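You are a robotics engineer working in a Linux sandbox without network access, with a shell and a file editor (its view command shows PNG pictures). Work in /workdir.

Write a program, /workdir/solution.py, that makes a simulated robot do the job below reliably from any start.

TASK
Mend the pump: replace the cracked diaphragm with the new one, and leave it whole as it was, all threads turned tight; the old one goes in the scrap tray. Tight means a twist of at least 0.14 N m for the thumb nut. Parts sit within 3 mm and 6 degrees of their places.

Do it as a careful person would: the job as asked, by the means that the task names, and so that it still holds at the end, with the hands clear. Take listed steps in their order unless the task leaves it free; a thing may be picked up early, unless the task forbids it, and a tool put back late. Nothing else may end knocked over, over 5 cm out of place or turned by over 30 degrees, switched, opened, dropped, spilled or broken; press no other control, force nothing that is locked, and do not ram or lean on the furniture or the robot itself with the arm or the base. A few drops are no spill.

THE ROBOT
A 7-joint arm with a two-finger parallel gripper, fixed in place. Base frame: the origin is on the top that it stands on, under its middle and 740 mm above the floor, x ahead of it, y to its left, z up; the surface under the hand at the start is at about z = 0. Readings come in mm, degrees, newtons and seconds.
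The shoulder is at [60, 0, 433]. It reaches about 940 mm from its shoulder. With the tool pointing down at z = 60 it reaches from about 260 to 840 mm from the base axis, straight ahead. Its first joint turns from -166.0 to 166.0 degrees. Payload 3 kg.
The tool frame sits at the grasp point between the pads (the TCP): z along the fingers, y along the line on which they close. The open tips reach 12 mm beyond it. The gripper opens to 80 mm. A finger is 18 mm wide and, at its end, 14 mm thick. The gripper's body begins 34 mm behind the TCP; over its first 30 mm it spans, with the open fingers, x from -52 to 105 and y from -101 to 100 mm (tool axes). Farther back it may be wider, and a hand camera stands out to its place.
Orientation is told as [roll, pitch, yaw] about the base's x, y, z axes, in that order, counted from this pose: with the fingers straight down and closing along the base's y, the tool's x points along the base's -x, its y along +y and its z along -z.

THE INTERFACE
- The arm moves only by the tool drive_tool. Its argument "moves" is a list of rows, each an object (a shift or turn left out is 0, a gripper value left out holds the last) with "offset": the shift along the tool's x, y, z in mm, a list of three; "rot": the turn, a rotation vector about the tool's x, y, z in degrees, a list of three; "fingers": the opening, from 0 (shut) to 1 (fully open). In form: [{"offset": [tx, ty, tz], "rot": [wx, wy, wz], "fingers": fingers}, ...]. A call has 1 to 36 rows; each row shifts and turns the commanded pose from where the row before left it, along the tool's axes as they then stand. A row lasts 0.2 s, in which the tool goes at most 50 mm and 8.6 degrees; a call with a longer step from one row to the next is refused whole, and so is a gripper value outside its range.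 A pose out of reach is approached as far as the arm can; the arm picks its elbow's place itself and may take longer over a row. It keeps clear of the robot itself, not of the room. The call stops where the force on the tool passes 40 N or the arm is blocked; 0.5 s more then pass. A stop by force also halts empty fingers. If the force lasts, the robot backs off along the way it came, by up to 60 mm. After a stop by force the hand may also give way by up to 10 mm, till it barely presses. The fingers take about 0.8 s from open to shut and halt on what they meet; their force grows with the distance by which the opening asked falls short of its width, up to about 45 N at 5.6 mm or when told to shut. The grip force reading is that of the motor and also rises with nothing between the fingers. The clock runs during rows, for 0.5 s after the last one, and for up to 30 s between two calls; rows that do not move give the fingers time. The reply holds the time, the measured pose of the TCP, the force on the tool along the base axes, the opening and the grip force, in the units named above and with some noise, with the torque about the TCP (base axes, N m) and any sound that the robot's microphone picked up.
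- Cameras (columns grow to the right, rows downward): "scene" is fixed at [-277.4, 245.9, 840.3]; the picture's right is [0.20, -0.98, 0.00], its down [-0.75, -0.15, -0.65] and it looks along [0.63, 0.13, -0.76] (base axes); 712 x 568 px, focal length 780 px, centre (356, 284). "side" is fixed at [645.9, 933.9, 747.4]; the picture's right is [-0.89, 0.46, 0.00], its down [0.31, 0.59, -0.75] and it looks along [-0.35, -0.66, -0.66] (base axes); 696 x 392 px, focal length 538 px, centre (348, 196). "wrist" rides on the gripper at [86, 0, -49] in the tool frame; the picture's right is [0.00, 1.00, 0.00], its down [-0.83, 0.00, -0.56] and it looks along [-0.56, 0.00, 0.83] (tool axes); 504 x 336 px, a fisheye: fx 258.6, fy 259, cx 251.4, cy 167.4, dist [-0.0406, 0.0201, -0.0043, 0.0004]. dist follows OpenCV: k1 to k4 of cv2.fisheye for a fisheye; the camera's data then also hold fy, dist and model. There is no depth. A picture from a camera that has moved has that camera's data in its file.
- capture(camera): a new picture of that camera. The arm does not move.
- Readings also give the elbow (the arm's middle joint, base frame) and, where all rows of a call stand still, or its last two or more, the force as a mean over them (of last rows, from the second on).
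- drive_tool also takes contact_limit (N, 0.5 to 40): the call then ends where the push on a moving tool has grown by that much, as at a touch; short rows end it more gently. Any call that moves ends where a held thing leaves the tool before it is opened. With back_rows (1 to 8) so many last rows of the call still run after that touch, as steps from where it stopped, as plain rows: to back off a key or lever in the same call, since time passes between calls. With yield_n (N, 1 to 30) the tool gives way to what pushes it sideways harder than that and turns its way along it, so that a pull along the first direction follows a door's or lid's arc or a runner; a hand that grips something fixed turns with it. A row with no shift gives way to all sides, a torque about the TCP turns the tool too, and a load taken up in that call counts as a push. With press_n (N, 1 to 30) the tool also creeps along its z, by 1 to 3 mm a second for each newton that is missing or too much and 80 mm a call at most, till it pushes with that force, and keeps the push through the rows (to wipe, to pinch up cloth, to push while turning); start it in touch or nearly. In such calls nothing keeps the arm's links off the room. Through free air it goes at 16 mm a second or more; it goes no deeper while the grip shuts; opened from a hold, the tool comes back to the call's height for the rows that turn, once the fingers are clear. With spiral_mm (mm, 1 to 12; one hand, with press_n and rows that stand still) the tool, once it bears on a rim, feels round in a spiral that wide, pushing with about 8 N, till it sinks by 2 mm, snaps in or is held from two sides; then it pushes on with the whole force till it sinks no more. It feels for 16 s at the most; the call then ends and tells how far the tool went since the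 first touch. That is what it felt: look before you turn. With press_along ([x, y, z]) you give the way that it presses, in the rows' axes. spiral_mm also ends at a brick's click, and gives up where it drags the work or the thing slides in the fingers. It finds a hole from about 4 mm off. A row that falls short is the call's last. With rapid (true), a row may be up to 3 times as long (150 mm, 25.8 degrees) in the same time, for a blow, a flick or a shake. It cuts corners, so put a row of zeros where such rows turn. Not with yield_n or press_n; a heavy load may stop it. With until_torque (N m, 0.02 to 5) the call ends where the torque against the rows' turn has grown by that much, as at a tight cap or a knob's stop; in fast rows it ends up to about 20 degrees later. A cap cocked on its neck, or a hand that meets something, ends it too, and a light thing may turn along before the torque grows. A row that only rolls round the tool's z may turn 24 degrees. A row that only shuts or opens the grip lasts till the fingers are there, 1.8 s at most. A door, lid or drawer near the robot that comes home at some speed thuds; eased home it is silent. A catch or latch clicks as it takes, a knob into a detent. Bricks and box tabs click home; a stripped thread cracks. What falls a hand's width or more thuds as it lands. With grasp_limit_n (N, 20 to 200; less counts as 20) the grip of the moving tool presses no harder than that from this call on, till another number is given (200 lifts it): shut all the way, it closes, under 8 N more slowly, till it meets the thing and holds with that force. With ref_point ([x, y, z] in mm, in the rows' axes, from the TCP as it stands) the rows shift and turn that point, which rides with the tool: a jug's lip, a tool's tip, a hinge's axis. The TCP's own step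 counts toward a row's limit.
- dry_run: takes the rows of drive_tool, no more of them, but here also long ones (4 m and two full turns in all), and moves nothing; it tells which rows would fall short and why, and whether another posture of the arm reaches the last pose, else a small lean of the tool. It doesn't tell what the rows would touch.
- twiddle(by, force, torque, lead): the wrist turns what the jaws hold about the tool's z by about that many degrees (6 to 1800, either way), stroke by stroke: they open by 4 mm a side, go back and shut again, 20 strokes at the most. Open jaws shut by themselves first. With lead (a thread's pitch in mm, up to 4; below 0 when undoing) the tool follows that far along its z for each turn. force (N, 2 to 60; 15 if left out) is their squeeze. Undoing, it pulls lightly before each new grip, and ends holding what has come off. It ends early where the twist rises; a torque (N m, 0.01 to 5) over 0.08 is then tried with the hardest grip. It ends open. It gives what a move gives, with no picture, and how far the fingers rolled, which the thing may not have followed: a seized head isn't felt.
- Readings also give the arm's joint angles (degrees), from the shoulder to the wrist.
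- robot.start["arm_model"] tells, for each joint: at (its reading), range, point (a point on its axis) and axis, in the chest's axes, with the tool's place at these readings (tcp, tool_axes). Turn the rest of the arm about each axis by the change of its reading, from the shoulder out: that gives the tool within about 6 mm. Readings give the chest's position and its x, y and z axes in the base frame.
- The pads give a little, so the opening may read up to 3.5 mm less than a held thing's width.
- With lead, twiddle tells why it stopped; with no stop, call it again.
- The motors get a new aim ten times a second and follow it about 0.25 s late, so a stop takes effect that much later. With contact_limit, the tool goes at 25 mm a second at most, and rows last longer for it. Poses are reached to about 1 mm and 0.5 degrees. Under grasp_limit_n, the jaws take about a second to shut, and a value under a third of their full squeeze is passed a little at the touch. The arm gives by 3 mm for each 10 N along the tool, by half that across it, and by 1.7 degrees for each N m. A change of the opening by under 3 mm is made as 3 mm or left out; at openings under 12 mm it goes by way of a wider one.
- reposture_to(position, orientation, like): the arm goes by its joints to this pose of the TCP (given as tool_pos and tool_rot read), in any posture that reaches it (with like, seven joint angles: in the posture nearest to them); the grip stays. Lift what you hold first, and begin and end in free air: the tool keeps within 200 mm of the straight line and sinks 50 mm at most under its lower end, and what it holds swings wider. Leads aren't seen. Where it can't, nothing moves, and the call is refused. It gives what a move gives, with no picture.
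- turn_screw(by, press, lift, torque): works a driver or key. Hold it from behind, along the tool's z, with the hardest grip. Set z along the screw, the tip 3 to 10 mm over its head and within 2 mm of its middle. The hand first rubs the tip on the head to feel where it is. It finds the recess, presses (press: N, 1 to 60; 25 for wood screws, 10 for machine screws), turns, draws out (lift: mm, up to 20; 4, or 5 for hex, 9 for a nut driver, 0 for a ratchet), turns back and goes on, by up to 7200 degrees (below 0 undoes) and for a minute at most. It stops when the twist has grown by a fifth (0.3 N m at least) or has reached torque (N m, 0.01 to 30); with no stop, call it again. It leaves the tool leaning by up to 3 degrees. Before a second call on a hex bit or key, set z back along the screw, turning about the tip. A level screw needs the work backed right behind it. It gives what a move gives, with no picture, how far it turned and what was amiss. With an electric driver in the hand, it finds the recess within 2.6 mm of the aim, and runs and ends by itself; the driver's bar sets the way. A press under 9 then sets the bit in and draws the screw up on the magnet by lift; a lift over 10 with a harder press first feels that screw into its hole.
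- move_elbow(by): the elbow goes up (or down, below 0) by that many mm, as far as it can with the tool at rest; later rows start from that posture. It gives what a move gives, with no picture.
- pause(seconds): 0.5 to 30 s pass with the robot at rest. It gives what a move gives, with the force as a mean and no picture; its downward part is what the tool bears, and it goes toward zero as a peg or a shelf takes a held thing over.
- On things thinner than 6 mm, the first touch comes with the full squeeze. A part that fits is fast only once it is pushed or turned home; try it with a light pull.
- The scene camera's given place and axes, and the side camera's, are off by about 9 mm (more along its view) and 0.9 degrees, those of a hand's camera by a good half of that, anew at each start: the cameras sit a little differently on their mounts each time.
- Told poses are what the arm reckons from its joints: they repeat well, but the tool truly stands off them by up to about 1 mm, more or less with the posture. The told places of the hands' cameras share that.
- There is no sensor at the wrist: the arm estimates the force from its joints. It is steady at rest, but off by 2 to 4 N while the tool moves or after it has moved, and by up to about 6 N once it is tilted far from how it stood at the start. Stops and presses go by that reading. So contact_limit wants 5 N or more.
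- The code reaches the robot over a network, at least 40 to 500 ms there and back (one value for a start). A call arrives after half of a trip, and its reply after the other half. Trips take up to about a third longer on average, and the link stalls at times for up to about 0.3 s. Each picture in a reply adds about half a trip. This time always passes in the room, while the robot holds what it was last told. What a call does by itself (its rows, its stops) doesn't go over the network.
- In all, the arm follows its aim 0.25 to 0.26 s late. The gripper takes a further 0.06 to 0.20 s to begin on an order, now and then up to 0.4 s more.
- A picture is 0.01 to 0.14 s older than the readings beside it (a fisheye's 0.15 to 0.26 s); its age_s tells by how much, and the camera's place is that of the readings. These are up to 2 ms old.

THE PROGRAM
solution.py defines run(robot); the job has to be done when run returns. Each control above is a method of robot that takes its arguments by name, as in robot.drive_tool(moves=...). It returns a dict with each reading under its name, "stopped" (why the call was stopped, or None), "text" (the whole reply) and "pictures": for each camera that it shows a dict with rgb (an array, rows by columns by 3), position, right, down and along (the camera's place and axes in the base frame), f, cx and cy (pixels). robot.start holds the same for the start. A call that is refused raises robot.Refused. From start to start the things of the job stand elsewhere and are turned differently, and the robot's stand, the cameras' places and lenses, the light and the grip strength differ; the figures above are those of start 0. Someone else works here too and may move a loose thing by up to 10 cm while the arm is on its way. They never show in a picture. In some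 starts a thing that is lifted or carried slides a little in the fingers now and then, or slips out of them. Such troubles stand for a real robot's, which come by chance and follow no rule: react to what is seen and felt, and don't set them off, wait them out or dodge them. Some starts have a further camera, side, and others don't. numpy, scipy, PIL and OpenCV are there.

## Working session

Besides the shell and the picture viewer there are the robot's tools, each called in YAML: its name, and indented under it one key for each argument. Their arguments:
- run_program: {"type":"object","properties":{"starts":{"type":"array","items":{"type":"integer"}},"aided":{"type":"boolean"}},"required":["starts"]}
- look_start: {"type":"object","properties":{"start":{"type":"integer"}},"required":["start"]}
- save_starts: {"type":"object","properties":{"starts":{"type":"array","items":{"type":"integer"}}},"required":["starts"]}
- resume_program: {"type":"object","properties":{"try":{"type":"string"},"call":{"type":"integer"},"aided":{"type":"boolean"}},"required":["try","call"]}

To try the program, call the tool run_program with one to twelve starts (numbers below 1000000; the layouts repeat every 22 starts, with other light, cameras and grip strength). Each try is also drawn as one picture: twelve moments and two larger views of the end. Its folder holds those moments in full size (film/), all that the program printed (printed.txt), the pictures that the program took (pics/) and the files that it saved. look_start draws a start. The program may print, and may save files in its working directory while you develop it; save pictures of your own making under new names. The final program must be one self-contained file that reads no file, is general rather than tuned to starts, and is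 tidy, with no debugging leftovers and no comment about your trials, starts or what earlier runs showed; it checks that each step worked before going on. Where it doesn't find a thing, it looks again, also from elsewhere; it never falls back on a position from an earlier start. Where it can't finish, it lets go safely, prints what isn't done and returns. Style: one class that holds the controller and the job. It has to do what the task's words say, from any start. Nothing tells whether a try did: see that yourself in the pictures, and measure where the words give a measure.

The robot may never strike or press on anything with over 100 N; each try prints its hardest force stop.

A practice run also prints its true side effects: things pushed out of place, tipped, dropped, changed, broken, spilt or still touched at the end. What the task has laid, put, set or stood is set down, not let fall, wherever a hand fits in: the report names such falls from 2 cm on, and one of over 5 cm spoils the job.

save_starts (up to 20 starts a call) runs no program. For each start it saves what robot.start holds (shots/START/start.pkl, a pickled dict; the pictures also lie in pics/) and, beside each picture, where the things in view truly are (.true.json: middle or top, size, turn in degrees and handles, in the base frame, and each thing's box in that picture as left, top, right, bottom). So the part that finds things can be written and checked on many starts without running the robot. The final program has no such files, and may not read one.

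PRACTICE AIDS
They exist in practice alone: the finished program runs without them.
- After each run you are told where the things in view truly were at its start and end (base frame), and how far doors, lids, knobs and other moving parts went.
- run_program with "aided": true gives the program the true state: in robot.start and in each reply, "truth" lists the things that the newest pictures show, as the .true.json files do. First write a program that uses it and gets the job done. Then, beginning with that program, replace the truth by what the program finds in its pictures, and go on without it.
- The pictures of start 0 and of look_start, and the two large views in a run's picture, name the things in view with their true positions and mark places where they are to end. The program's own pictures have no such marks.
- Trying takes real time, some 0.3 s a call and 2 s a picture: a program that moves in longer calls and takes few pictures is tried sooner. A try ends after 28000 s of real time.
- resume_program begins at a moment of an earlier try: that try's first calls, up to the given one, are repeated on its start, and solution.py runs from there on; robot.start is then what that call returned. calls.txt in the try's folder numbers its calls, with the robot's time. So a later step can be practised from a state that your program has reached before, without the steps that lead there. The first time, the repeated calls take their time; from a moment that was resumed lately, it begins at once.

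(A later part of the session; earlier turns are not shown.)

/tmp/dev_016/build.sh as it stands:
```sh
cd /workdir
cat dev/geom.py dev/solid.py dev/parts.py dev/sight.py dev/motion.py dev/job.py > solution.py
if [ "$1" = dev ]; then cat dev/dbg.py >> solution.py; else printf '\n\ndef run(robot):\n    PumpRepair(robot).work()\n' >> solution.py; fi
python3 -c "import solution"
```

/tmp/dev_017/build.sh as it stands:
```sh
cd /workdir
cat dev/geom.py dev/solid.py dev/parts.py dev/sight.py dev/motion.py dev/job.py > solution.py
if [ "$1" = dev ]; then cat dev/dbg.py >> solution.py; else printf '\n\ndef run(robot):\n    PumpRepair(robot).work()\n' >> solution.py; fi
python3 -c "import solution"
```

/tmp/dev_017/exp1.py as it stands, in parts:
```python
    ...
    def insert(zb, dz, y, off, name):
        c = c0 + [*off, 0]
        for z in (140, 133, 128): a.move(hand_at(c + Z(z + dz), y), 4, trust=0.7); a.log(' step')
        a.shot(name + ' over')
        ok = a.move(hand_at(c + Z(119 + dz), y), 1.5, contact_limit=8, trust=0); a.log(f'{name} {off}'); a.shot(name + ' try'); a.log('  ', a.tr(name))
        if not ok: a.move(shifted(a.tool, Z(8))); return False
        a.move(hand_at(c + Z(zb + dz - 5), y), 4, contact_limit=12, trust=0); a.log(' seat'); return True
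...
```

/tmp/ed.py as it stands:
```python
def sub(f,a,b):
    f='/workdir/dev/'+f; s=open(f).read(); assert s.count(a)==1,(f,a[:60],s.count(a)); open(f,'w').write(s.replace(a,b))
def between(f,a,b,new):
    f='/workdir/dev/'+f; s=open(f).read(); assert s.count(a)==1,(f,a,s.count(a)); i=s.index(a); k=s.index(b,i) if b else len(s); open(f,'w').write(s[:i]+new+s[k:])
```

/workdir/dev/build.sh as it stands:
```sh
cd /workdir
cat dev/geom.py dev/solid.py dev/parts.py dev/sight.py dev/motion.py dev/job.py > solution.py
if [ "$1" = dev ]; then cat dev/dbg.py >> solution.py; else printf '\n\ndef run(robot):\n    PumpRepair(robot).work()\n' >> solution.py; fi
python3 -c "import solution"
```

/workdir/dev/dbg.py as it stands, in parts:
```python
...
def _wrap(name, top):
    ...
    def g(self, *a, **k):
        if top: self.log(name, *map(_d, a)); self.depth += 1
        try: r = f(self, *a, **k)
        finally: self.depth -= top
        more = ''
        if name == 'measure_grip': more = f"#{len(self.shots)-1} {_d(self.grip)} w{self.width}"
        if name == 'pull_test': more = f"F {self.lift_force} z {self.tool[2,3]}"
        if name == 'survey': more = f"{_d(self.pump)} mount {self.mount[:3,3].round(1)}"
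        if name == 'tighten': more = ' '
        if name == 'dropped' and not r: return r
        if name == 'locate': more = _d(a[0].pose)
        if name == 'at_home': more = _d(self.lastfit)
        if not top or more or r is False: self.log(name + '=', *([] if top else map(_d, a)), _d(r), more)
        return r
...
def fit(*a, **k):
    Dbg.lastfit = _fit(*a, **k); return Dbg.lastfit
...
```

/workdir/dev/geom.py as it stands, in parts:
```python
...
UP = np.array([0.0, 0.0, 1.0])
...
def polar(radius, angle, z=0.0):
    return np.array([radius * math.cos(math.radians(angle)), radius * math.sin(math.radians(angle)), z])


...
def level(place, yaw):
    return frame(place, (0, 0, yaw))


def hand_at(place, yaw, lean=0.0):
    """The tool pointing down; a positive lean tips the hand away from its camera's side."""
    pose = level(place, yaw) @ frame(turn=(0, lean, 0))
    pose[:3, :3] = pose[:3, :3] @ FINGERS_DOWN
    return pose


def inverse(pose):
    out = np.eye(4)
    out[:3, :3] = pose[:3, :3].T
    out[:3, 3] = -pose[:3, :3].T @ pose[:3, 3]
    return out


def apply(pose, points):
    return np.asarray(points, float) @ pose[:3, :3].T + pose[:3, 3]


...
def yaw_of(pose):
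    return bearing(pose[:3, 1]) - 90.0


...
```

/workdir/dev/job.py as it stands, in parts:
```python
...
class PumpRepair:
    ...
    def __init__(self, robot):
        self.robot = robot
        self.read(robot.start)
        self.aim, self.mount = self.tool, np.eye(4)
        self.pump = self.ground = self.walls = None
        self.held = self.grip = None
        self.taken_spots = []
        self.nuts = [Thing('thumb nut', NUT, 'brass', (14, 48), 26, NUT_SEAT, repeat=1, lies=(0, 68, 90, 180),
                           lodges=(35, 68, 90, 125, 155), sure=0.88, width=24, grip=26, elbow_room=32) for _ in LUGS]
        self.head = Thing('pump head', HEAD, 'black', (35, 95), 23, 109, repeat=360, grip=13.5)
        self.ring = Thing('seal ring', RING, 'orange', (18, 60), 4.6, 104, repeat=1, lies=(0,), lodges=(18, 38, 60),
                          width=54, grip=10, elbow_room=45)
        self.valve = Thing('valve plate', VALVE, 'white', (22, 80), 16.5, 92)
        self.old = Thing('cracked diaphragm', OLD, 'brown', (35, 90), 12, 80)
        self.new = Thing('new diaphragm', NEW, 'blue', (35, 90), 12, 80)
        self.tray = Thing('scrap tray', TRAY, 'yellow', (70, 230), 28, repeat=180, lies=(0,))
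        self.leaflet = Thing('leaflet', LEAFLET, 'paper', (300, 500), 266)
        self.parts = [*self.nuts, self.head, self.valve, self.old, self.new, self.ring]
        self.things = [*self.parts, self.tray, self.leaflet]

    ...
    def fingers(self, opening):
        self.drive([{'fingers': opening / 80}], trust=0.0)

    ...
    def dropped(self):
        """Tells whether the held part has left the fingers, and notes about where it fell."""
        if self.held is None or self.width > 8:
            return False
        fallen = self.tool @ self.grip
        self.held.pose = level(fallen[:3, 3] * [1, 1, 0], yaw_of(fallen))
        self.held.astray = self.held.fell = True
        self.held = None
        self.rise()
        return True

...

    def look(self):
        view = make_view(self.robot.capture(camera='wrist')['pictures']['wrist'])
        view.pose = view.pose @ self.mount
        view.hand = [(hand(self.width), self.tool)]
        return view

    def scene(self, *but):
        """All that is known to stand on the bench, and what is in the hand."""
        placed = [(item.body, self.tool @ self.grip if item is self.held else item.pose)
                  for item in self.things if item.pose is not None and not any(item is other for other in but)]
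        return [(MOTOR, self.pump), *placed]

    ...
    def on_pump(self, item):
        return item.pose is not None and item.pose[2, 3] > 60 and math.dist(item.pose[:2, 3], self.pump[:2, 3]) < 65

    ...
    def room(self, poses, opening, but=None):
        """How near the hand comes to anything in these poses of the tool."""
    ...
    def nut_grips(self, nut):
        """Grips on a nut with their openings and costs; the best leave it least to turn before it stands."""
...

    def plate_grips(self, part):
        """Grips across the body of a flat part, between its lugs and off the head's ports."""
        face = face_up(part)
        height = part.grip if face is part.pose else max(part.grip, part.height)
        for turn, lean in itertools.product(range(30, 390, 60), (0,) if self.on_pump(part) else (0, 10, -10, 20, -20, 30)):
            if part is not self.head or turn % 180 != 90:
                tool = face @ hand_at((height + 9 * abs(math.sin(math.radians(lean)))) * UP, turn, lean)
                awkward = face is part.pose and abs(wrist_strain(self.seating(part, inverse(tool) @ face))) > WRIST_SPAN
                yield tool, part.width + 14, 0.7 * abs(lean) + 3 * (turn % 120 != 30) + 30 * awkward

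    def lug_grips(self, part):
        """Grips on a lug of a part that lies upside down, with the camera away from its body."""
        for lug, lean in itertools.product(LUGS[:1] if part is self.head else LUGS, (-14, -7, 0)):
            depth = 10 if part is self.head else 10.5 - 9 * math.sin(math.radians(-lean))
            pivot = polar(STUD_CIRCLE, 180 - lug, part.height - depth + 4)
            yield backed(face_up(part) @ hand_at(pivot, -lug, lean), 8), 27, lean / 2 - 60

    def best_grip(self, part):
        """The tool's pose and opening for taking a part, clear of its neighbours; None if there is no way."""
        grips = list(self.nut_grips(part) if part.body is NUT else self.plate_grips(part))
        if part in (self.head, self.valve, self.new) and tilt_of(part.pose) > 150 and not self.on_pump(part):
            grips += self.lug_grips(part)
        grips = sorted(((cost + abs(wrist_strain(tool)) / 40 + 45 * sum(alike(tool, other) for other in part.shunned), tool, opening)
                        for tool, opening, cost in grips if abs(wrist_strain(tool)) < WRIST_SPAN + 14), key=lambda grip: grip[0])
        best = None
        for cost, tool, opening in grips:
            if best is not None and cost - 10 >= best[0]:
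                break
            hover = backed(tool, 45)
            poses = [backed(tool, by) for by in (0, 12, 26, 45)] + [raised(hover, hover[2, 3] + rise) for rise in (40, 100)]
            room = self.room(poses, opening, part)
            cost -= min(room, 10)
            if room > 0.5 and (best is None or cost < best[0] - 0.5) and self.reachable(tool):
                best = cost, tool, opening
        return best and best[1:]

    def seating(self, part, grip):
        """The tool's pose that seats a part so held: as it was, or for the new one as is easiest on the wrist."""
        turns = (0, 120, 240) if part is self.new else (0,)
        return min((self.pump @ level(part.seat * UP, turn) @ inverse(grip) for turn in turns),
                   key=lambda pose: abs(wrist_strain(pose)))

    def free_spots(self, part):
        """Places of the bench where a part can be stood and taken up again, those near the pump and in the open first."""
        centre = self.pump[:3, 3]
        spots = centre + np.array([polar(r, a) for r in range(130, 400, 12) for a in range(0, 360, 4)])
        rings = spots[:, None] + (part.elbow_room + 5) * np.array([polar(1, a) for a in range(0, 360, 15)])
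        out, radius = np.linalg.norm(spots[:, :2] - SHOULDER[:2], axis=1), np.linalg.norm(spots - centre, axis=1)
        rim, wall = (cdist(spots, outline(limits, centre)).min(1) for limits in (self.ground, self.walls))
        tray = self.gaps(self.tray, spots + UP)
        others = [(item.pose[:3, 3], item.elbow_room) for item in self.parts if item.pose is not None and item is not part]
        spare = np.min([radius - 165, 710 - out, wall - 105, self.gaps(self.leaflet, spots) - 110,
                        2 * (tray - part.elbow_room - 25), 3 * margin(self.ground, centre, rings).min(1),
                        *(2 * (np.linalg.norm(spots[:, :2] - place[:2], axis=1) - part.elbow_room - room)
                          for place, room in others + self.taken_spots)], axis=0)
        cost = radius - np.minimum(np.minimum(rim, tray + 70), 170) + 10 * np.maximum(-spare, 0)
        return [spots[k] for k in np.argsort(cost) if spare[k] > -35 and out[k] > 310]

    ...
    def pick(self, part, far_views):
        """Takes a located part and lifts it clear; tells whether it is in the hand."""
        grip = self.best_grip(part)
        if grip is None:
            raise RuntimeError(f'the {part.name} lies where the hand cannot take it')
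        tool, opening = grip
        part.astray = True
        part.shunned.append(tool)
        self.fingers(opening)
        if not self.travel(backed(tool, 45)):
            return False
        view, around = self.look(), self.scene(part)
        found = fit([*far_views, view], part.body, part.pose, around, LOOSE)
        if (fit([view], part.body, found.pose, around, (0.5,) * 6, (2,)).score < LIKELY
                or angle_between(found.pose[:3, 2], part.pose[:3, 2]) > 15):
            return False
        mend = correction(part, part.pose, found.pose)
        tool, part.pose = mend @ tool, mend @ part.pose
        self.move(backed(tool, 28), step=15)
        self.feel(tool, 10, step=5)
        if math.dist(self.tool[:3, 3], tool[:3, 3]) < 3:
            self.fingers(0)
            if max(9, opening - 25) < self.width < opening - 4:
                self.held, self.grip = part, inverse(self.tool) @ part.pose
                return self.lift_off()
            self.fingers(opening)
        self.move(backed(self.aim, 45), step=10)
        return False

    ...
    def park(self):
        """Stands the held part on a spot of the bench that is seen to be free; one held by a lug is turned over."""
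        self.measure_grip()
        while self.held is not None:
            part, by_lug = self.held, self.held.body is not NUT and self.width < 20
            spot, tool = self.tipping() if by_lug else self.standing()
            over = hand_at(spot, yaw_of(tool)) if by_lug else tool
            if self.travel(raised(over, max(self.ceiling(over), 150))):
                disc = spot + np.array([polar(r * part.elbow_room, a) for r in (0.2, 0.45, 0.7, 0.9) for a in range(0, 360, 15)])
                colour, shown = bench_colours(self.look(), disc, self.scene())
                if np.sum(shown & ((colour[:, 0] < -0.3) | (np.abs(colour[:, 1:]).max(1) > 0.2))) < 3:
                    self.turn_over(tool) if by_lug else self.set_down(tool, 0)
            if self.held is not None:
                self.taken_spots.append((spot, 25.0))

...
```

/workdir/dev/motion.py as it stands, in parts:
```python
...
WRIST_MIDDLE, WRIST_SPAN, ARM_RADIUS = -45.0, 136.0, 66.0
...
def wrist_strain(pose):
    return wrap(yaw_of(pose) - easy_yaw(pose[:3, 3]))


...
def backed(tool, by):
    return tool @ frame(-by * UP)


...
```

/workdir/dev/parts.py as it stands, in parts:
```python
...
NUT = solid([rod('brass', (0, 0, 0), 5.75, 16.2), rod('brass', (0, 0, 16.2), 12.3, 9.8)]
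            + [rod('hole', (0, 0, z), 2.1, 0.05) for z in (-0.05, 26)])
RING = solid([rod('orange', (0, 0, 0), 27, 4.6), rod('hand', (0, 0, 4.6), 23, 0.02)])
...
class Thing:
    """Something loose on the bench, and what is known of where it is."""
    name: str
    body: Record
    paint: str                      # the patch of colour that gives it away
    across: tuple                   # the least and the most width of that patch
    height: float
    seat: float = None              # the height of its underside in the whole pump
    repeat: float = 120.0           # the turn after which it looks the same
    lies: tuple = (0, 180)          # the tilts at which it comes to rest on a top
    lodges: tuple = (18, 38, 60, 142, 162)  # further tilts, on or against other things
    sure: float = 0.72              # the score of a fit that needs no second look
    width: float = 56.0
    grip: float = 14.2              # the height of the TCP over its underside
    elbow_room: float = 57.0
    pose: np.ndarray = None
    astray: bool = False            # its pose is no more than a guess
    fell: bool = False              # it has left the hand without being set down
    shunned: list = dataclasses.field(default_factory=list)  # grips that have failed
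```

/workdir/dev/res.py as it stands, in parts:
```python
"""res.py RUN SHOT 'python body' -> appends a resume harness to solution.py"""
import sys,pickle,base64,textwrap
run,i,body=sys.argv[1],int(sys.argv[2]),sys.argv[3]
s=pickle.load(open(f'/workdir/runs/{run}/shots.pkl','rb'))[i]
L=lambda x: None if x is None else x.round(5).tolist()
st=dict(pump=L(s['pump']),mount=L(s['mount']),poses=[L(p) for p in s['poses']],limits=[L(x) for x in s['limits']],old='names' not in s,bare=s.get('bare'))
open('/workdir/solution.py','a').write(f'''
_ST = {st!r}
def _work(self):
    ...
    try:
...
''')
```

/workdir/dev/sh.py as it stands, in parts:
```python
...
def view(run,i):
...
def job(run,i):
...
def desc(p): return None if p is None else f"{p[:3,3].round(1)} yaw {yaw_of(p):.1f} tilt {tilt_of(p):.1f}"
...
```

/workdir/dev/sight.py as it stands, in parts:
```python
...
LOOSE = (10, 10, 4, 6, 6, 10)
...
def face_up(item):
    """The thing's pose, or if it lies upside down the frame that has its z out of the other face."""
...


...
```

View /workdir/v/m.png

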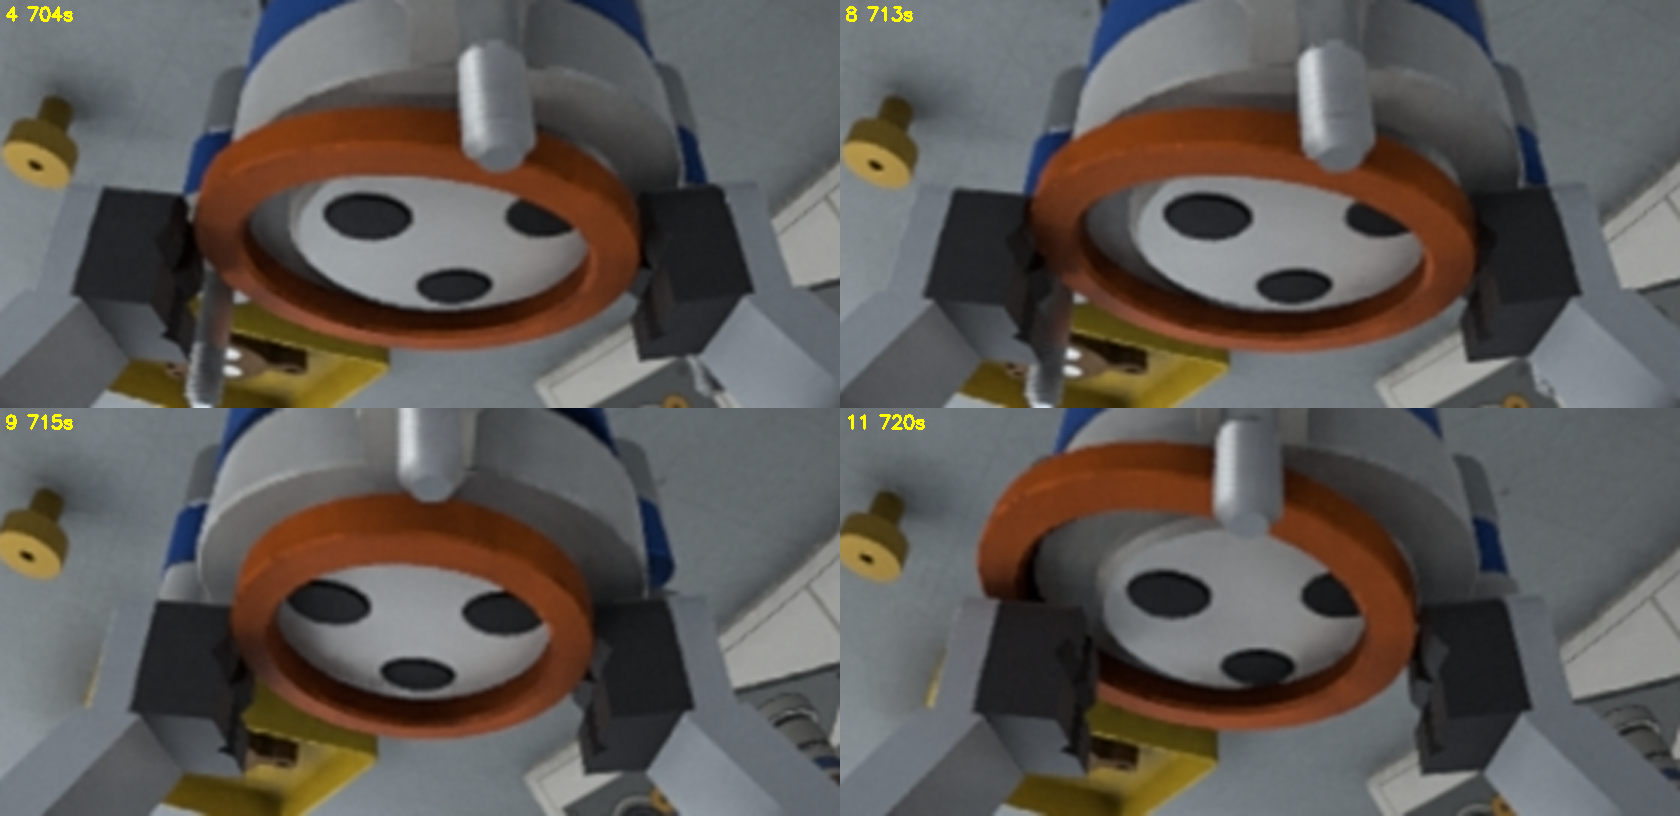

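```bash
cd /workdir && cat dev/sight.py
```

```text
# ---------------------------------------------------------------- finding solids in pictures

ON_A_TOP = (30, 30, 0, 0, 0, 30)
LOOSE = (10, 10, 4, 6, 6, 10)
ADRIFT = (15, 15, 15, 20, 20, 20)
STAND_REACH, NO_LIMIT = 290.0, 1000.0


def blobs(view, paint, known=()):
    """The middle pixel and the width in pixels of each patch of a paint that known bodies do not account for."""
    colour = cv2.GaussianBlur(view.colour, (0, 0), 0.8)
    if paint == 'black':
        mask = (colour[..., 0] < -0.23) & (np.abs(colour[..., 1:]).max(2) < 0.12)
    elif paint == 'white':
        bright = np.clip(128 + 250 * colour[..., 0], 0, 255).astype(np.uint8)
        mask = (bright > cv2.medianBlur(bright, 121) + 19.0) & (np.abs(colour[..., 1:]).max(2) < 0.12)
    else:
        hue, wanted = colour[..., 1:], np.array(COLOURS[paint][1:])
        strength = np.linalg.norm(hue, axis=2)
        mask = (strength > 0.6 * np.linalg.norm(wanted)) & (hue @ unit(wanted) > 0.975 * strength)
        mask &= (strength < 1.35 * np.linalg.norm(wanted)) & (colour[..., 0] > -0.6)
    if known and mask.any():
        scene, explained = joined([*known, *view.hand]), np.zeros_like(mask)
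        rays = sight_lines(view, np.argwhere(mask)[:, ::-1])
        far, piece, _ = cast(scene, view.pose[:3, 3], rays)
        hit = np.array(PAINTS)[scene.paint[piece]]
        printed = (hit == 'paper') & (view.pose[2, 3] + far * rays[:, 2] > 35)
        explained[mask] = (piece >= 0) & ((hit == paint) | (hit == 'hand') | printed)
        mask &= ~ndimage.binary_dilation(explained, iterations=3)
    mask = cv2.morphologyEx(mask.astype(np.uint8), cv2.MORPH_CLOSE, np.ones((3, 3), np.uint8))
    _, _, stats, middles = cv2.connectedComponentsWithStats(mask)
    return [(m, 2 * math.sqrt(area / math.pi)) for m, area in zip(middles[1:], stats[1:, cv2.CC_STAT_AREA]) if area >= 12]


def sized(view, place, pixels, across):
    """Tells whether a width in pixels is, at a place, within a range of mm."""
    return across[0] < pixels * np.linalg.norm(place - view.pose[:3, 3]) / view.focal[0] < across[1]


def patches(view, paint, z, across, known=()):
    """Where patches of a paint and of a size lie, if they are at a height."""
    places = [(on_plane(view, pixel, z), width) for pixel, width in blobs(view, paint, known)]
    return [place for place, width in places if sized(view, place, width, across)]


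def crossings(views, paint, across, known):
    """The points where two views' lines of sight to patches of a paint and of a size meet."""
    eyes, found = [view.pose[:3, 3] for view in views], []
    for pair in itertools.product(*(blobs(view, paint, known) for view in views)):
        a, b = (sight_lines(view, pixel) for view, (pixel, _) in zip(views, pair))
        far = np.linalg.lstsq(np.stack([a, -b], 1), eyes[1] - eyes[0], rcond=None)[0]
        p, q = eyes[0] + far[0] * a, eyes[1] + far[1] * b
        if (math.dist(p, q) < across[1] / 4 and -10 < p[2] < 175
                and all(sized(view, p, width, (0.7 * across[0], across[1])) for view, (_, width) in zip(views, pair))):
            found.append((p + q) / 2)
    return found


def best_shift(view, edges, reach):
    """The shift in pixels that lays the edges best on the picture, and how well."""
    if len(edges.pixel) < 12:
        return np.zeros(2), 0.0
    if not hasattr(view, 'slope'):
        view.slope = np.stack(np.gradient(cv2.GaussianBlur(view.colour, (0, 0), 1.6), axis=(1, 0)), 2)
    few = slice(None, None, len(edges.pixel) // 160 + 1)
    steps = np.arange(-reach, reach + 1, 2)
    shifts = np.stack(np.meshgrid(steps, steps), -1).reshape(-1, 2)
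    at = np.clip(np.rint(edges.pixel[few]).astype(int)[:, None] + shifts, 0, np.array(view.colour.shape[1::-1]) - 1)
    wanted = edges.change[few] / (edges.change[few] ** 2).sum(1, keepdims=True)
    match = np.einsum('nsjk,nj,nk->ns', view.slope[at[..., 1], at[..., 0]], edges.normal[few], wanted, optimize=True)
    score = np.clip(match / 0.12, -0.5, 1).mean(0)
    return shifts[score.argmax()], score.max()


def trace(view, edges, reach, shift=(0, 0)):
    """For each edge: the pixel along its normal where the picture shows its change of colour, and how clearly."""
    steps = np.arange(-reach - 3, reach + 3.1, 0.5)
    colours = sample(view.colour, (edges.pixel + shift)[:, None] + steps[:, None] * edges.normal[:, None])
    signal = np.einsum('nsk,nk->ns', colours, edges.change / (edges.change ** 2).sum(1, keepdims=True))
    rise = 6.0 * ndimage.gaussian_filter1d(signal, 1.6, axis=1, order=1, mode='nearest')
    peak = 6 + (np.sqrt(np.maximum(rise, 0)) * (1 - 0.3 * (steps / reach) ** 2))[:, 6:-6].argmax(1)
    before, at, after = (rise[np.arange(len(peak)), peak + k] for k in (-1, 0, 1))
    fine = np.clip(0.5 * (before - after) / np.minimum(before - 2 * at + after, -1e-6), -1, 1)
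    return edges.pixel + shift + (steps[peak] + 0.5 * fine)[:, None] * edges.normal, np.clip(2.5 * at - 0.25, 0, 1)


def fit(views, body, pose, around=(), freedom=ON_A_TOP, reaches=(5, 3, 2), mount_freedom=(0,) * 6, roam=0):
    """Fits a body's pose, and on request the camera's mount, to the edges in views.

    The freedoms are the likely shifts and turns in mm and degrees. The score is the share of edges that are borne out;
    the weight also counts how many they are.
    """
    sigma = np.array([*freedom, *mount_freedom], float)
    free = np.flatnonzero(sigma)

    def unpack(values):
        x = np.zeros(12)
        x[free] = values
        moved = frame(turn=x[3:6]) @ pose
        moved[:3, 3] = pose[:3, 3] + x[:3]
        return moved, frame(x[6:9], x[9:])

    def gaps(values):
        moved, mount = unpack(values)
        return np.concatenate([((to_pixels(view, apply(inverse(view.pose @ mount) @ moved, edges.point)) - target)
                                * edges.normal).sum(1) for view, edges, target, _ in traces])

    values, score = np.zeros(len(free)), 0.0
    for reach in reaches:
        moved, mount = unpack(values)
        traces = []
        for view in views:
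            edges = visible_edges(Record(**{**vars(view), 'pose': view.pose @ mount}), body, moved, around)
            shift = best_shift(view, edges, roam)[0] if roam else (0, 0)
            traces.append((view, edges, *trace(view, edges, reach, shift)))
        clear, roam = np.concatenate([t[3] for t in traces]), 0
        if len(clear) < 15:
            return Record(pose=moved, mount=mount, score=0.0, weight=0.0)
        values = least_squares(lambda v: np.concatenate([clear * gaps(v), v / sigma[free]]), values, loss='cauchy',
                               f_scale=0.25 * reach, x_scale=sigma[free], max_nfev=12).x
        score = float(np.mean(clear * (np.abs(gaps(values)) < 1.5)))
    moved, mount = unpack(values)
    return Record(pose=moved, mount=mount, score=score, weight=max(0.0, score - 0.4) * len(clear))


def best_of(fits):
    return max(fits, key=lambda found: found.weight, default=Record(pose=None, score=0.0, weight=0.0))


def search(views, body, guesses, around=(), roam=14, freedom=ON_A_TOP):
    """The best fit of a body in one or two views, starting from rough guesses of its pose."""
    ranked = []
    for pose in guesses:
        merit, moves, place = 0.0, [], pose[:3, 3]
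        for view in views:
            edges = visible_edges(view, body, pose, around)
            shift, score = best_shift(view, edges, roam)
            merit += score * len(edges.pixel) ** 0.4
            if score > 0:
                moves.append(on_plane(view, project(view, place) + shift, place[2]) - place)
        if merit > 0.5:
            ranked.append((merit, shifted(pose, np.mean(moves, 0))))
    ranked.sort(key=lambda entry: -entry[0])
    return best_of(fit(views, body, pose, around, freedom, roam=6 * (len(views) - 1)) for _, pose in ranked[:4 * len(views)])


def pump_in(view):
    """The best fit of the whole pump in a view, found by its triangle of brass nuts."""
    guesses, side = [], STUD_CIRCLE * math.sqrt(3)
    for a, b in itertools.permutations(patches(view, 'brass', 139, (14, 48)), 2):
        if abs(np.linalg.norm(b - a) - side) < 12:
            middle = (a + b) / 2 + polar(STUD_CIRCLE / 2, bearing(b - a) + 90, -139)
            guesses += [level(middle, bearing(b - a) + turn) for turn in (0, 120, 240)]
    return search([view], PUMP, guesses, roam=8)


def bench_colours(view, points, around):
    """The colours at points of the bench, and which of the points the view shows."""
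    eye = view.pose[:3, 3]
    flat = points.reshape(-1, 3)
    pixels = project(view, flat)
    shown = np.all((pixels > 2) & (pixels < 2 * view.centre - 2), axis=1)
    shown &= np.linalg.norm((pixels - view.centre) / view.focal, axis=1) < 1.0
    shown[shown] = cast(joined([*around, *view.hand]), eye, unit(flat[shown] - eye))[1] < 0
    return sample(view.colour, pixels).reshape(points.shape), shown.reshape(points.shape[:-1])


def free_bench(views, centre, around):
    """For each degree round a centre: how far plain bench goes, and how far off something tall and unknown stands."""
    cell, extent = 4.0, 440.0
    steps = np.arange(-extent, extent + 1, cell)
    points = centre + np.stack([*np.meshgrid(steps, steps), np.zeros((len(steps),) * 2)], -1)
    seen, plain, coloured = (np.zeros(points.shape[:2], bool) for _ in range(3))
    for view in views:
        colour, shown = bench_colours(view, points, around)
        shown = ndimage.binary_erosion(shown, iterations=3)
        rough = np.linalg.norm(np.gradient(cv2.GaussianBlur(colour, (0, 0), 0.8), axis=(0, 1)), axis=(0, 3)) > 0.017
        hue = np.abs(colour[..., 1:]).max(2)
        seen |= shown
        plain |= shown & ~rough & (colour[..., 0] > -0.26) & (hue < 0.12)
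        coloured |= shown & (hue > 0.14)
    for body, pose in around:
        shadow = 50 if body is TRAY else 28
        near = np.linalg.norm(points - pose[:3, 3] * [1, 1, 0], axis=2) < 150
        seen[near] &= distances(joined([(body, pose)]), points[near] + UP) > shadow
    radii = np.arange(92.0, extent, cell / 2)
    rays = np.array([polar(1, a)[:2] for a in range(360)])[:, None] * radii[:, None]
    column, row = np.rint((rays + extent) / cell).astype(int).transpose(2, 0, 1)
    barred = (seen & ~plain)[row, column]
    first, each = np.where(barred.any(1), barred.argmax(1), len(radii) - 1), np.arange(360)
    low = ndimage.binary_dilation(coloured, iterations=5)[row, column][each, first] | ~barred.any(1)
    low |= np.linalg.norm(centre[:2] + rays[each, first], axis=1) < STAND_REACH
    return [ndimage.median_filter(limit, 9, mode='wrap') for limit in (radii[first], np.where(low, NO_LIMIT, radii[first]))]


def margin(limits, centre, points):
    """How far within such limits round a centre each point lies."""
    x, y = np.moveaxis(points[..., :2] - centre[:2], -1, 0)
    return limits[np.rint(np.degrees(np.arctan2(y, x))).astype(int) % 360] - np.hypot(x, y)


def outline(limits, centre):
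    """The points of the bench at such limits round a centre."""
    return centre + np.array([polar(limit, angle) for angle, limit in enumerate(limits)])


def leaflet_in(views, pump, walls, around):
    """The best fit of the leaflet in views, starting from the straight wall behind the pump."""
    x, y, _ = apply(inverse(pump), outline(walls, pump[:3, 3])[walls < NO_LIMIT]).T
    behind = np.abs(x) < 0.6 * y
    if behind.sum() < 15:
        return best_of([])
    slope, gap = np.polyfit(x[behind], y[behind], 1)
    foot = x[np.abs(y - slope * x - gap) < 12]
    middles = (foot.min(initial=0) + foot.max(initial=0)) / 2 + np.array([0, -25, 25])
    guesses = [pump @ level((middle, gap + slope * middle + 15, 0), bearing((1, slope))) for middle in middles]
    return best_of(fit(views, LEAFLET, guess, around, reaches=(10, 6, 3, 2)) for guess in guesses)


def resting_poses(item, place):
    """The ways in which a thing may lie on the bench with its middle over a place."""
    return [rested(item.body, level(place, yaw) @ frame(turn=(tip, 0, 0)) @ frame(-item.height / 2 * UP), 0)
            for tip in item.lies for yaw in (range(0, 360, 20) if tip % 180 else np.arange(0, item.repeat, 10))]


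def any_poses(item, middle):
    """The ways in which a part may have lodged with its middle at a point."""
    turns = [(tip, 0, 0) for tip in {0, 180} & {*item.lies}] + [polar(tip, way) for tip in item.lodges for way in range(0, 360, 45)]
    return [frame(middle, turn) @ level(-item.height / 2 * UP, spin) for turn in turns for spin in np.arange(0, item.repeat, 24)]


def squared(item, pose):
    """A found pose, freed of a slight tilt and counted in the way round that is nearest to the thing's last."""
    if tilt_of(pose) < 4:
        pose = level(pose[:3, 3], yaw_of(pose))
    if item.pose is None:
        return pose
    return pose @ frame(turn=item.repeat * round(wrap(yaw_of(item.pose) - yaw_of(pose)) / item.repeat) * UP)


def face_up(item):
    """The thing's pose, or if it lies upside down the frame that has its z out of the other face."""
    return item.pose if tilt_of(item.pose) < 90 else item.pose @ frame(item.height * UP, (0, 180, 0))


def correction(item, pose, seen):
    """The shift and the turn about the vertical that bring a thing's pose to where it is seen."""
    if item.body is not NUT:
        spin = wrap(yaw_of(seen) - yaw_of(pose))
    else:
        spin = wrap(bearing(seen[:3, 2]) - bearing(pose[:3, 2])) if 30 < tilt_of(pose) < 150 else 0.0
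    before, after = (apply(p, (NUT_HEAD if item.body is NUT else item.height / 2) * UP) for p in (pose, seen))
    if abs(after[2] - before[2]) < 1.5:
        after[2] = before[2]
    return level(after, spin) @ frame(-before)
```

```bash
cd /workdir && python3 - <<'E'
import sys; sys.path.insert(0,'/tmp')
from ed import *
sub('job.py',"width=54, grip=10, elbow_room=45)","width=6, wall=24, grip=12.7, sinks=3.5, elbow_room=45)")
sub('parts.py',"    elbow_room: float = 57.0\n","    wall: float = 0.0               # how far from its middle it is held\n    sinks: float = 0.0              # how far it drops into its seat once let go\n    elbow_room: float = 57.0\n")
sub('job.py',"if self.held is None or self.width > 8:","if self.held is None or self.width > min(8, self.held.width / 3):")
sub('job.py',"if max(9, opening - 25) < self.width < opening - 4:","if max(part.width / 7 + 1, opening - 25) < self.width < opening - 4:")
sub('job.py',"self.held.body is not NUT and self.width < 20","self.width < self.held.width - 30")
between('job.py',"    def plate_grips","    def lug_grips",'''    def plate_grips(self, part):
        """Grips across the body of a flat part, between its lugs and off the head's ports; the ring's are on its wall."""
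        face = face_up(part)
        height = part.grip if face is part.pose else max(part.grip, part.height)
        leans = (0,) if self.on_pump(part) else (0, 10, -10, 20, -20, 30)
        for turn, side, lean in itertools.product(range(30, 390, 60), {part.wall, -part.wall}, leans):
            if part is not self.head or turn % 180 != 90:
                tool = face @ hand_at(polar(side, turn + 90, height + 9 * abs(math.sin(math.radians(lean)))), turn, lean)
                awkward = face is part.pose and abs(wrist_strain(self.seating(part, inverse(tool) @ face))) > WRIST_SPAN
                yield tool, part.width + 14, 0.7 * abs(lean) + 3 * (turn % 120 != 30) + 30 * awkward

''')
between('job.py',"    def seating","    def free_spots",'''    def seating(self, part, grip):
        """The tool's pose that seats a part so held: as it was, or where that is free as is easiest on the wrist."""
        turns = (0, 120, 240) if part in (self.new, self.ring) else (0,)
        return min((self.pump @ level((part.seat + part.sinks) * UP, turn) @ inverse(grip) for turn in turns),
                   key=lambda pose: abs(wrist_strain(pose)))

''')
sub('dbg.py',"        if name == 'tighten': more = ' '","        if name == 'tighten': more = ' '\n        if name == 'pick' and not r: more = f'w{self.lastw}'")
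sub('dbg.py',"    def look(self):","    lastw = None\n    def fingers(self, opening):\n        super().fingers(opening)\n        if opening == 0: self.lastw = self.width\n    def look(self):")
E
sh dev/build.sh dev && python3 dev/res.py 021_start9 0 '
self.head.astray = True
self.head.pose = level((526, -105, 0), 0)
self.valve.body, self.ring.pose = BARE_VALVE, shifted(self.pump, 104 * UP)
global TRIES
TRIES = 5
self.bring(self.ring, self.thread_on, self.seated)
self.bring(self.head, self.thread_on, self.seated)
'
```

```text
(no output)
```

resume_program:
  try: "018_start9"
  call: 411
  aided: true

```text
start 9: the program ran to its end; ended at 697 s after 9 calls; force stops 0; side effects: none; picture: runs/024_start9/film.png
truly, at the start (base frame, mm): new diaphragm middle [263.0, -61.0, 6.0], turned -20.0 degrees; valve plate middle [500.0, 25.0, 100.0], turned 0.0 degrees; pump head middle [500.0, 25.0, 121.0], turned 0.0 degrees; thumb nut middle [500.0, 55.0, 131.0], turned 0.0 degrees; thumb nut middle [465.0, -5.0, 131.0], turned 0.0 degrees; thumb nut middle [535.0, -5.0, 131.0], turned 0.0 degrees; cracked diaphragm middle [500.0, 25.0, 86.0], turned 0.0 degrees; scrap top [800.0, 65.0, 4.0], turned 3.0 degrees; leaflet middle [551.0, 316.0, 133.0], turned 4.0 degrees
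truly, at the end (base frame, mm): new diaphragm middle [492.0, 9.0, 86.0], turned 120.0 degrees; valve plate middle [500.0, 24.0, 100.0], turned 0.0 degrees; seal ring middle [504.0, 10.0, 109.0], turned 5.0 degrees; pump head middle [526.0, -105.0, 12.0], turned 35.0 degrees; thumb nut middle [657.0, -43.0, 13.0], turned 74.0 degrees; thumb nut middle [658.0, 72.0, 13.0], turned 95.0 degrees; thumb nut middle [369.0, -83.0, 13.0], turned 62.0 degrees; cracked diaphragm middle [797.0, 72.0, 10.0], turned 20.0 degrees; scrap top [800.0, 65.0, 4.0], turned 3.0 degrees; leaflet middle [551.0, 316.0, 133.0], turned 4.0 degrees; scrap tray middle [800.0, 65.0, 14.0], turned 3.0 degrees
the seal ring lies where the hand cannot take it
```

```bash
cd /workdir && cat runs/024_start9/log.txt && python3 - <<'E'
import sys; sys.path.insert(0,'dev')
from sh import *
j=job('024_start9',2); j.ring.pose=fit([view('024_start9',i) for i in (1,2)],RING,j.ring.pose,j.scene(j.ring),LOOSE).pose
j.joints=[0]*7
print(desc(j.ring.pose))
for tool,o,c in j.plate_grips(j.ring):
    print(desc(tool),round(wrist_strain(tool)),[round(j.room([backed(tool,b)],o,j.ring),1) for b in (0,12,26)])
E
```

```text
687 bring seal  
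689  locate= seal #0 (506.9,8.0,104.0 y0.3 t0.0)
693  at_home= seal (500.8,14.5,104.0 y-0.0 t0.0) #1#2 False 1.00(504.8,10.1,106.3 y-3.9 t5.0)
693  pick seal #0
693   best_grip= seal  
693 withdraw
[504.8  10.1 106.3] yaw -3.9 tilt 5.0
[495.1  30.9 120.8] yaw 26.1 tilt 175.0 -23 [np.float64(-1.7), np.float64(3.9), np.float64(10.4)]
[516.2 -12.1 117.1] yaw 26.1 tilt 175.0 -17 [np.float64(-2.4), np.float64(8.4), np.float64(8.4)]
[481.8  11.  120.7] yaw 86.3 tilt 175.0 40 [np.float64(-1.6), np.float64(5.7), np.float64(9.7)]
[529.5   7.9 117.2] yaw 86.3 tilt 175.0 40 [np.float64(-2.7), np.float64(2.1), np.float64(4.9)]
[492.3 -10.5 118.8] yaw -213.8 tilt 175.0 103 [np.float64(-2.2), np.float64(9.2), np.float64(13.4)]
[519.   29.4 119. ] yaw -213.8 tilt 175.0 98 [np.float64(-2.0), np.float64(9.2), np.float64(18.0)]
[516.2 -12.1 117.1] yaw -153.9 tilt 175.0 163 [np.float64(-2.4), np.float64(8.4), np.float64(8.4)]
[495.1  30.9 120.8] yaw -153.9 tilt 175.0 157 [np.float64(-1.7), np.float64(3.9), np.float64(10.4)]
[529.5   7.9 117.2] yaw -93.7 tilt 175.0 -140 [np.float64(-2.7), np.float64(2.1), np.float64(4.9)]
[481.8  11.  120.7] yaw -93.7 tilt 175.0 -140 [np.float64(-1.6), np.float64(5.7), np.float64(9.7)]
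[519.   29.4 119. ] yaw -33.8 tilt 175.0 -82 [np.float64(-2.0), np.float64(9.2), np.float64(18.0)]
[492.3 -10.5 118.8] yaw -33.8 tilt 175.0 -77 [np.float64(-2.2), np.float64(9.2), np.float64(13.4)]
```

```bash
cd /workdir && python3 - <<'E'
import sys; sys.path.insert(0,'/tmp')
from ed import *
sub('job.py',"width=6, wall=24, grip=12.7,","width=6, grip=12.7,")
sub('parts.py',"    wall: float = 0.0               # how far from its middle it is held\n","")
between('job.py',"    def plate_grips","    def lug_grips",'''    def ring_grips(self, ring):
        """Grips on the wall of the ring, which squashes if it is taken across."""
        for turn, side, higher in itertools.product(range(30, 390, 60), (-24, 24), (0, 0.6, 1.2)):
            place = apply(ring.pose, polar(side, turn + 90)) + (ring.grip + higher) * UP
            yield hand_at(place, yaw_of(ring.pose) + turn), ring.width + 14, 8 * higher

    def plate_grips(self, part):
        """Grips across the body of a flat part, between its lugs and off the head's ports."""
        face = face_up(part)
        height = part.grip if face is part.pose else max(part.grip, part.height)
        for turn, lean in itertools.product(range(30, 390, 60), (0,) if self.on_pump(part) else (0, 10, -10, 20, -20, 30)):
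            if part is not self.head or turn % 180 != 90:
                tool = face @ hand_at((height + 9 * abs(math.sin(math.radians(lean)))) * UP, turn, lean)
                awkward = face is part.pose and abs(wrist_strain(self.seating(part, inverse(tool) @ face))) > WRIST_SPAN
                yield tool, part.width + 14, 0.7 * abs(lean) + 3 * (turn % 120 != 30) + 30 * awkward

''')
sub('job.py',"        grips = list(self.nut_grips(part) if part.body is NUT else self.plate_grips(part))\n",
"        kind = self.nut_grips if part.body is NUT else self.ring_grips if part is self.ring else self.plate_grips\n        grips = list(kind(part))\n")
E
sh dev/build.sh dev && python3 dev/res.py 021_start9 0 '
self.head.astray = True
self.head.pose = level((526, -105, 0), 0)
self.valve.body, self.ring.pose = BARE_VALVE, shifted(self.pump, 104 * UP)
global TRIES
TRIES = 5
v = self.locate(self.ring); self.seated(self.ring)
self.pick(self.ring, v) and self.park()
self.bring(self.ring, self.thread_on, self.seated)
self.bring(self.head, self.thread_on, self.seated)
'
```

```text
(no output)
```

resume_program:
  try: "018_start9"
  call: 411
  aided: true

```text
start 9: the program ran to its end; ended at 879 s after 130 calls; force stops 0; side effects: none; picture: runs/025_start9/film.png
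truly, at the start (base frame, mm): new diaphragm middle [263.0, -61.0, 6.0], turned -20.0 degrees; valve plate middle [500.0, 25.0, 100.0], turned 0.0 degrees; pump head middle [500.0, 25.0, 121.0], turned 0.0 degrees; thumb nut middle [500.0, 55.0, 131.0], turned 0.0 degrees; thumb nut middle [465.0, -5.0, 131.0], turned 0.0 degrees; thumb nut middle [535.0, -5.0, 131.0], turned 0.0 degrees; cracked diaphragm middle [500.0, 25.0, 86.0], turned 0.0 degrees; scrap top [800.0, 65.0, 4.0], turned 3.0 degrees; leaflet middle [551.0, 316.0, 133.0], turned 4.0 degrees
truly, at the end (base frame, mm): new diaphragm middle [492.0, 9.0, 86.0], turned 120.0 degrees; valve plate middle [500.0, 24.0, 100.0], turned 0.0 degrees; seal ring middle [500.0, 15.0, 107.0], turned 17.0 degrees; pump head middle [500.0, 24.0, 121.0], turned 0.0 degrees; thumb nut middle [657.0, -43.0, 13.0], turned 74.0 degrees; thumb nut middle [658.0, 72.0, 13.0], turned 95.0 degrees; thumb nut middle [369.0, -83.0, 13.0], turned 62.0 degrees; cracked diaphragm middle [797.0, 72.0, 10.0], turned 20.0 degrees; scrap top [800.0, 65.0, 4.0], turned 3.0 degrees; leaflet middle [551.0, 316.0, 133.0], turned 4.0 degrees; scrap tray middle [800.0, 65.0, 14.0], turned 3.0 degrees
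```

```bash
cd /workdir && cat runs/025_start9/log.txt
```

```text
689 locate= seal #0 (506.9,8.0,104.0 y0.3 t0.0)
693 at_home= seal (500.8,14.5,104.0 y-0.0 t0.0) #1#2 False 1.00(504.8,10.1,106.3 y-4.4 t5.0)
693 pick seal #0
693  best_grip= seal (494.4,31.7,121.5 y25.6 t0.0v) 20 
704 park
704  measure_grip= True #4 (-1.0,-23.2,14.4 y29.8 t3.2v) w6.2
706  set_down (416.8,-113.6,13.2 y24.9 t3.2v) 0
708   measure_grip= True #6 (-0.2,-23.3,14.1 y29.8 t3.5v) w6.2
712   ! [416.6, -113.8, 13.8] 25 w 5.9 q -10 -22 row 6: F changed by 
715 bring seal  
716  locate= seal #7 (426.7,-135.5,0.0 y-4.9 t0.0)
716  pick seal #7
716   best_grip= seal (416.5,-113.8,12.7 y25.1 t0.0v) 20 
726  thread_on
726   measure_grip= True #9 (-0.4,-23.3,13.6 y30.0 t0.3v) w5.9
728   measure_grip= True #10 (-1.3,-24.0,13.8 y30.0 t0.7v) w5.9
740  locate= seal #11 (500.0,14.5,105.8 y-0.5 t0.0)
744  at_home= seal (500.8,14.5,104.0 y-0.0 t0.0) #12#13 True 1.00(500.1,14.2,105.6 y-7.9 t2.7)
744 bring pump  
748  recognise= #14#15 pump 0.65(521.2,-98.0,23.1 y-144.7 t0.0v) 
748  locate= pump #14#15 (521.2,-98.0,23.1 y-144.7 t0.0v)
748  pick pump #14#15
748   best_grip= pump (545.4,-132.2,24.8 y-234.7 t14.0v) 27 
773  thread_on
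773   measure_grip= True #17 (-41.0,-0.2,11.9 y-89.3 t13.8) w14.0
773   park
773    measure_grip= True #18 (-41.0,-0.5,12.0 y-89.4 t13.8) w14.0
777    turn_over (579.5,-131.5,71.1 y32.9 t104.0)
781     ! [579.7, -132.2, 90.3] 32 w 0.0 q 0 -24 row 14: the held thing left the tool; the commanded pose is 
781     SOUND thud
782     dropped= True 
787  recognise= #20#21 pump 0.76(484.9,-207.4,23.1 y-237.3 t0.0v) 
794  recognise= #22#23 pump 0.71(484.7,-206.7,23.1 y-237.4 t0.0v) 
794  locate= pump #22#23 (484.7,-206.7,23.1 y-237.4 t0.0v)
794  pick pump #22#23
794   best_grip= pump (449.4,-229.3,24.8 y32.6 t14.0v) 27 
817  thread_on
817   measure_grip= True #25 (-41.7,-0.4,11.7 y-90.4 t13.9) w14.0
817   park
817    measure_grip= True #26 (-41.7,-0.4,11.8 y-91.0 t14.0) w14.0
820    turn_over (579.5,-131.5,71.7 y32.9 t104.0)
826     ! [579.0, -131.4, 73.0] 33 w 14.0 q -6 -26 row 7: F changed by 
842  recognise= #28#29 pump 0.82(598.0,-120.2,0.0 y-57.1 t0.0) 
842  locate= pump #28#29 (598.0,-120.2,0.0 y-57.1 t0.0)
842  pick pump #28#29
842   best_grip= pump (598.0,-120.2,13.5 y-27.1 t0.0v) 70 
857  thread_on
857   measure_grip= True #31 (-0.3,0.1,12.4 y30.2 t1.6v) w55.9
860   measure_grip= True #32 (0.2,-0.8,12.4 y30.3 t0.9v) w55.9
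866   ! [500.9, 15.2, 122.1] 30 w 55.9 q 12 -10 row 4: F changed by 
871  locate= pump #33 (500.4,14.3,109.7 y0.4 t0.0)
875  at_home= pump (500.8,14.5,109.0 y-0.0 t0.0) #34#35 True 0.76(500.4,14.2,109.0 y0.4 t0.6)
875 withdraw
```

```bash
cd /workdir && sh dev/build.sh dev
```

```text
(no output)
```

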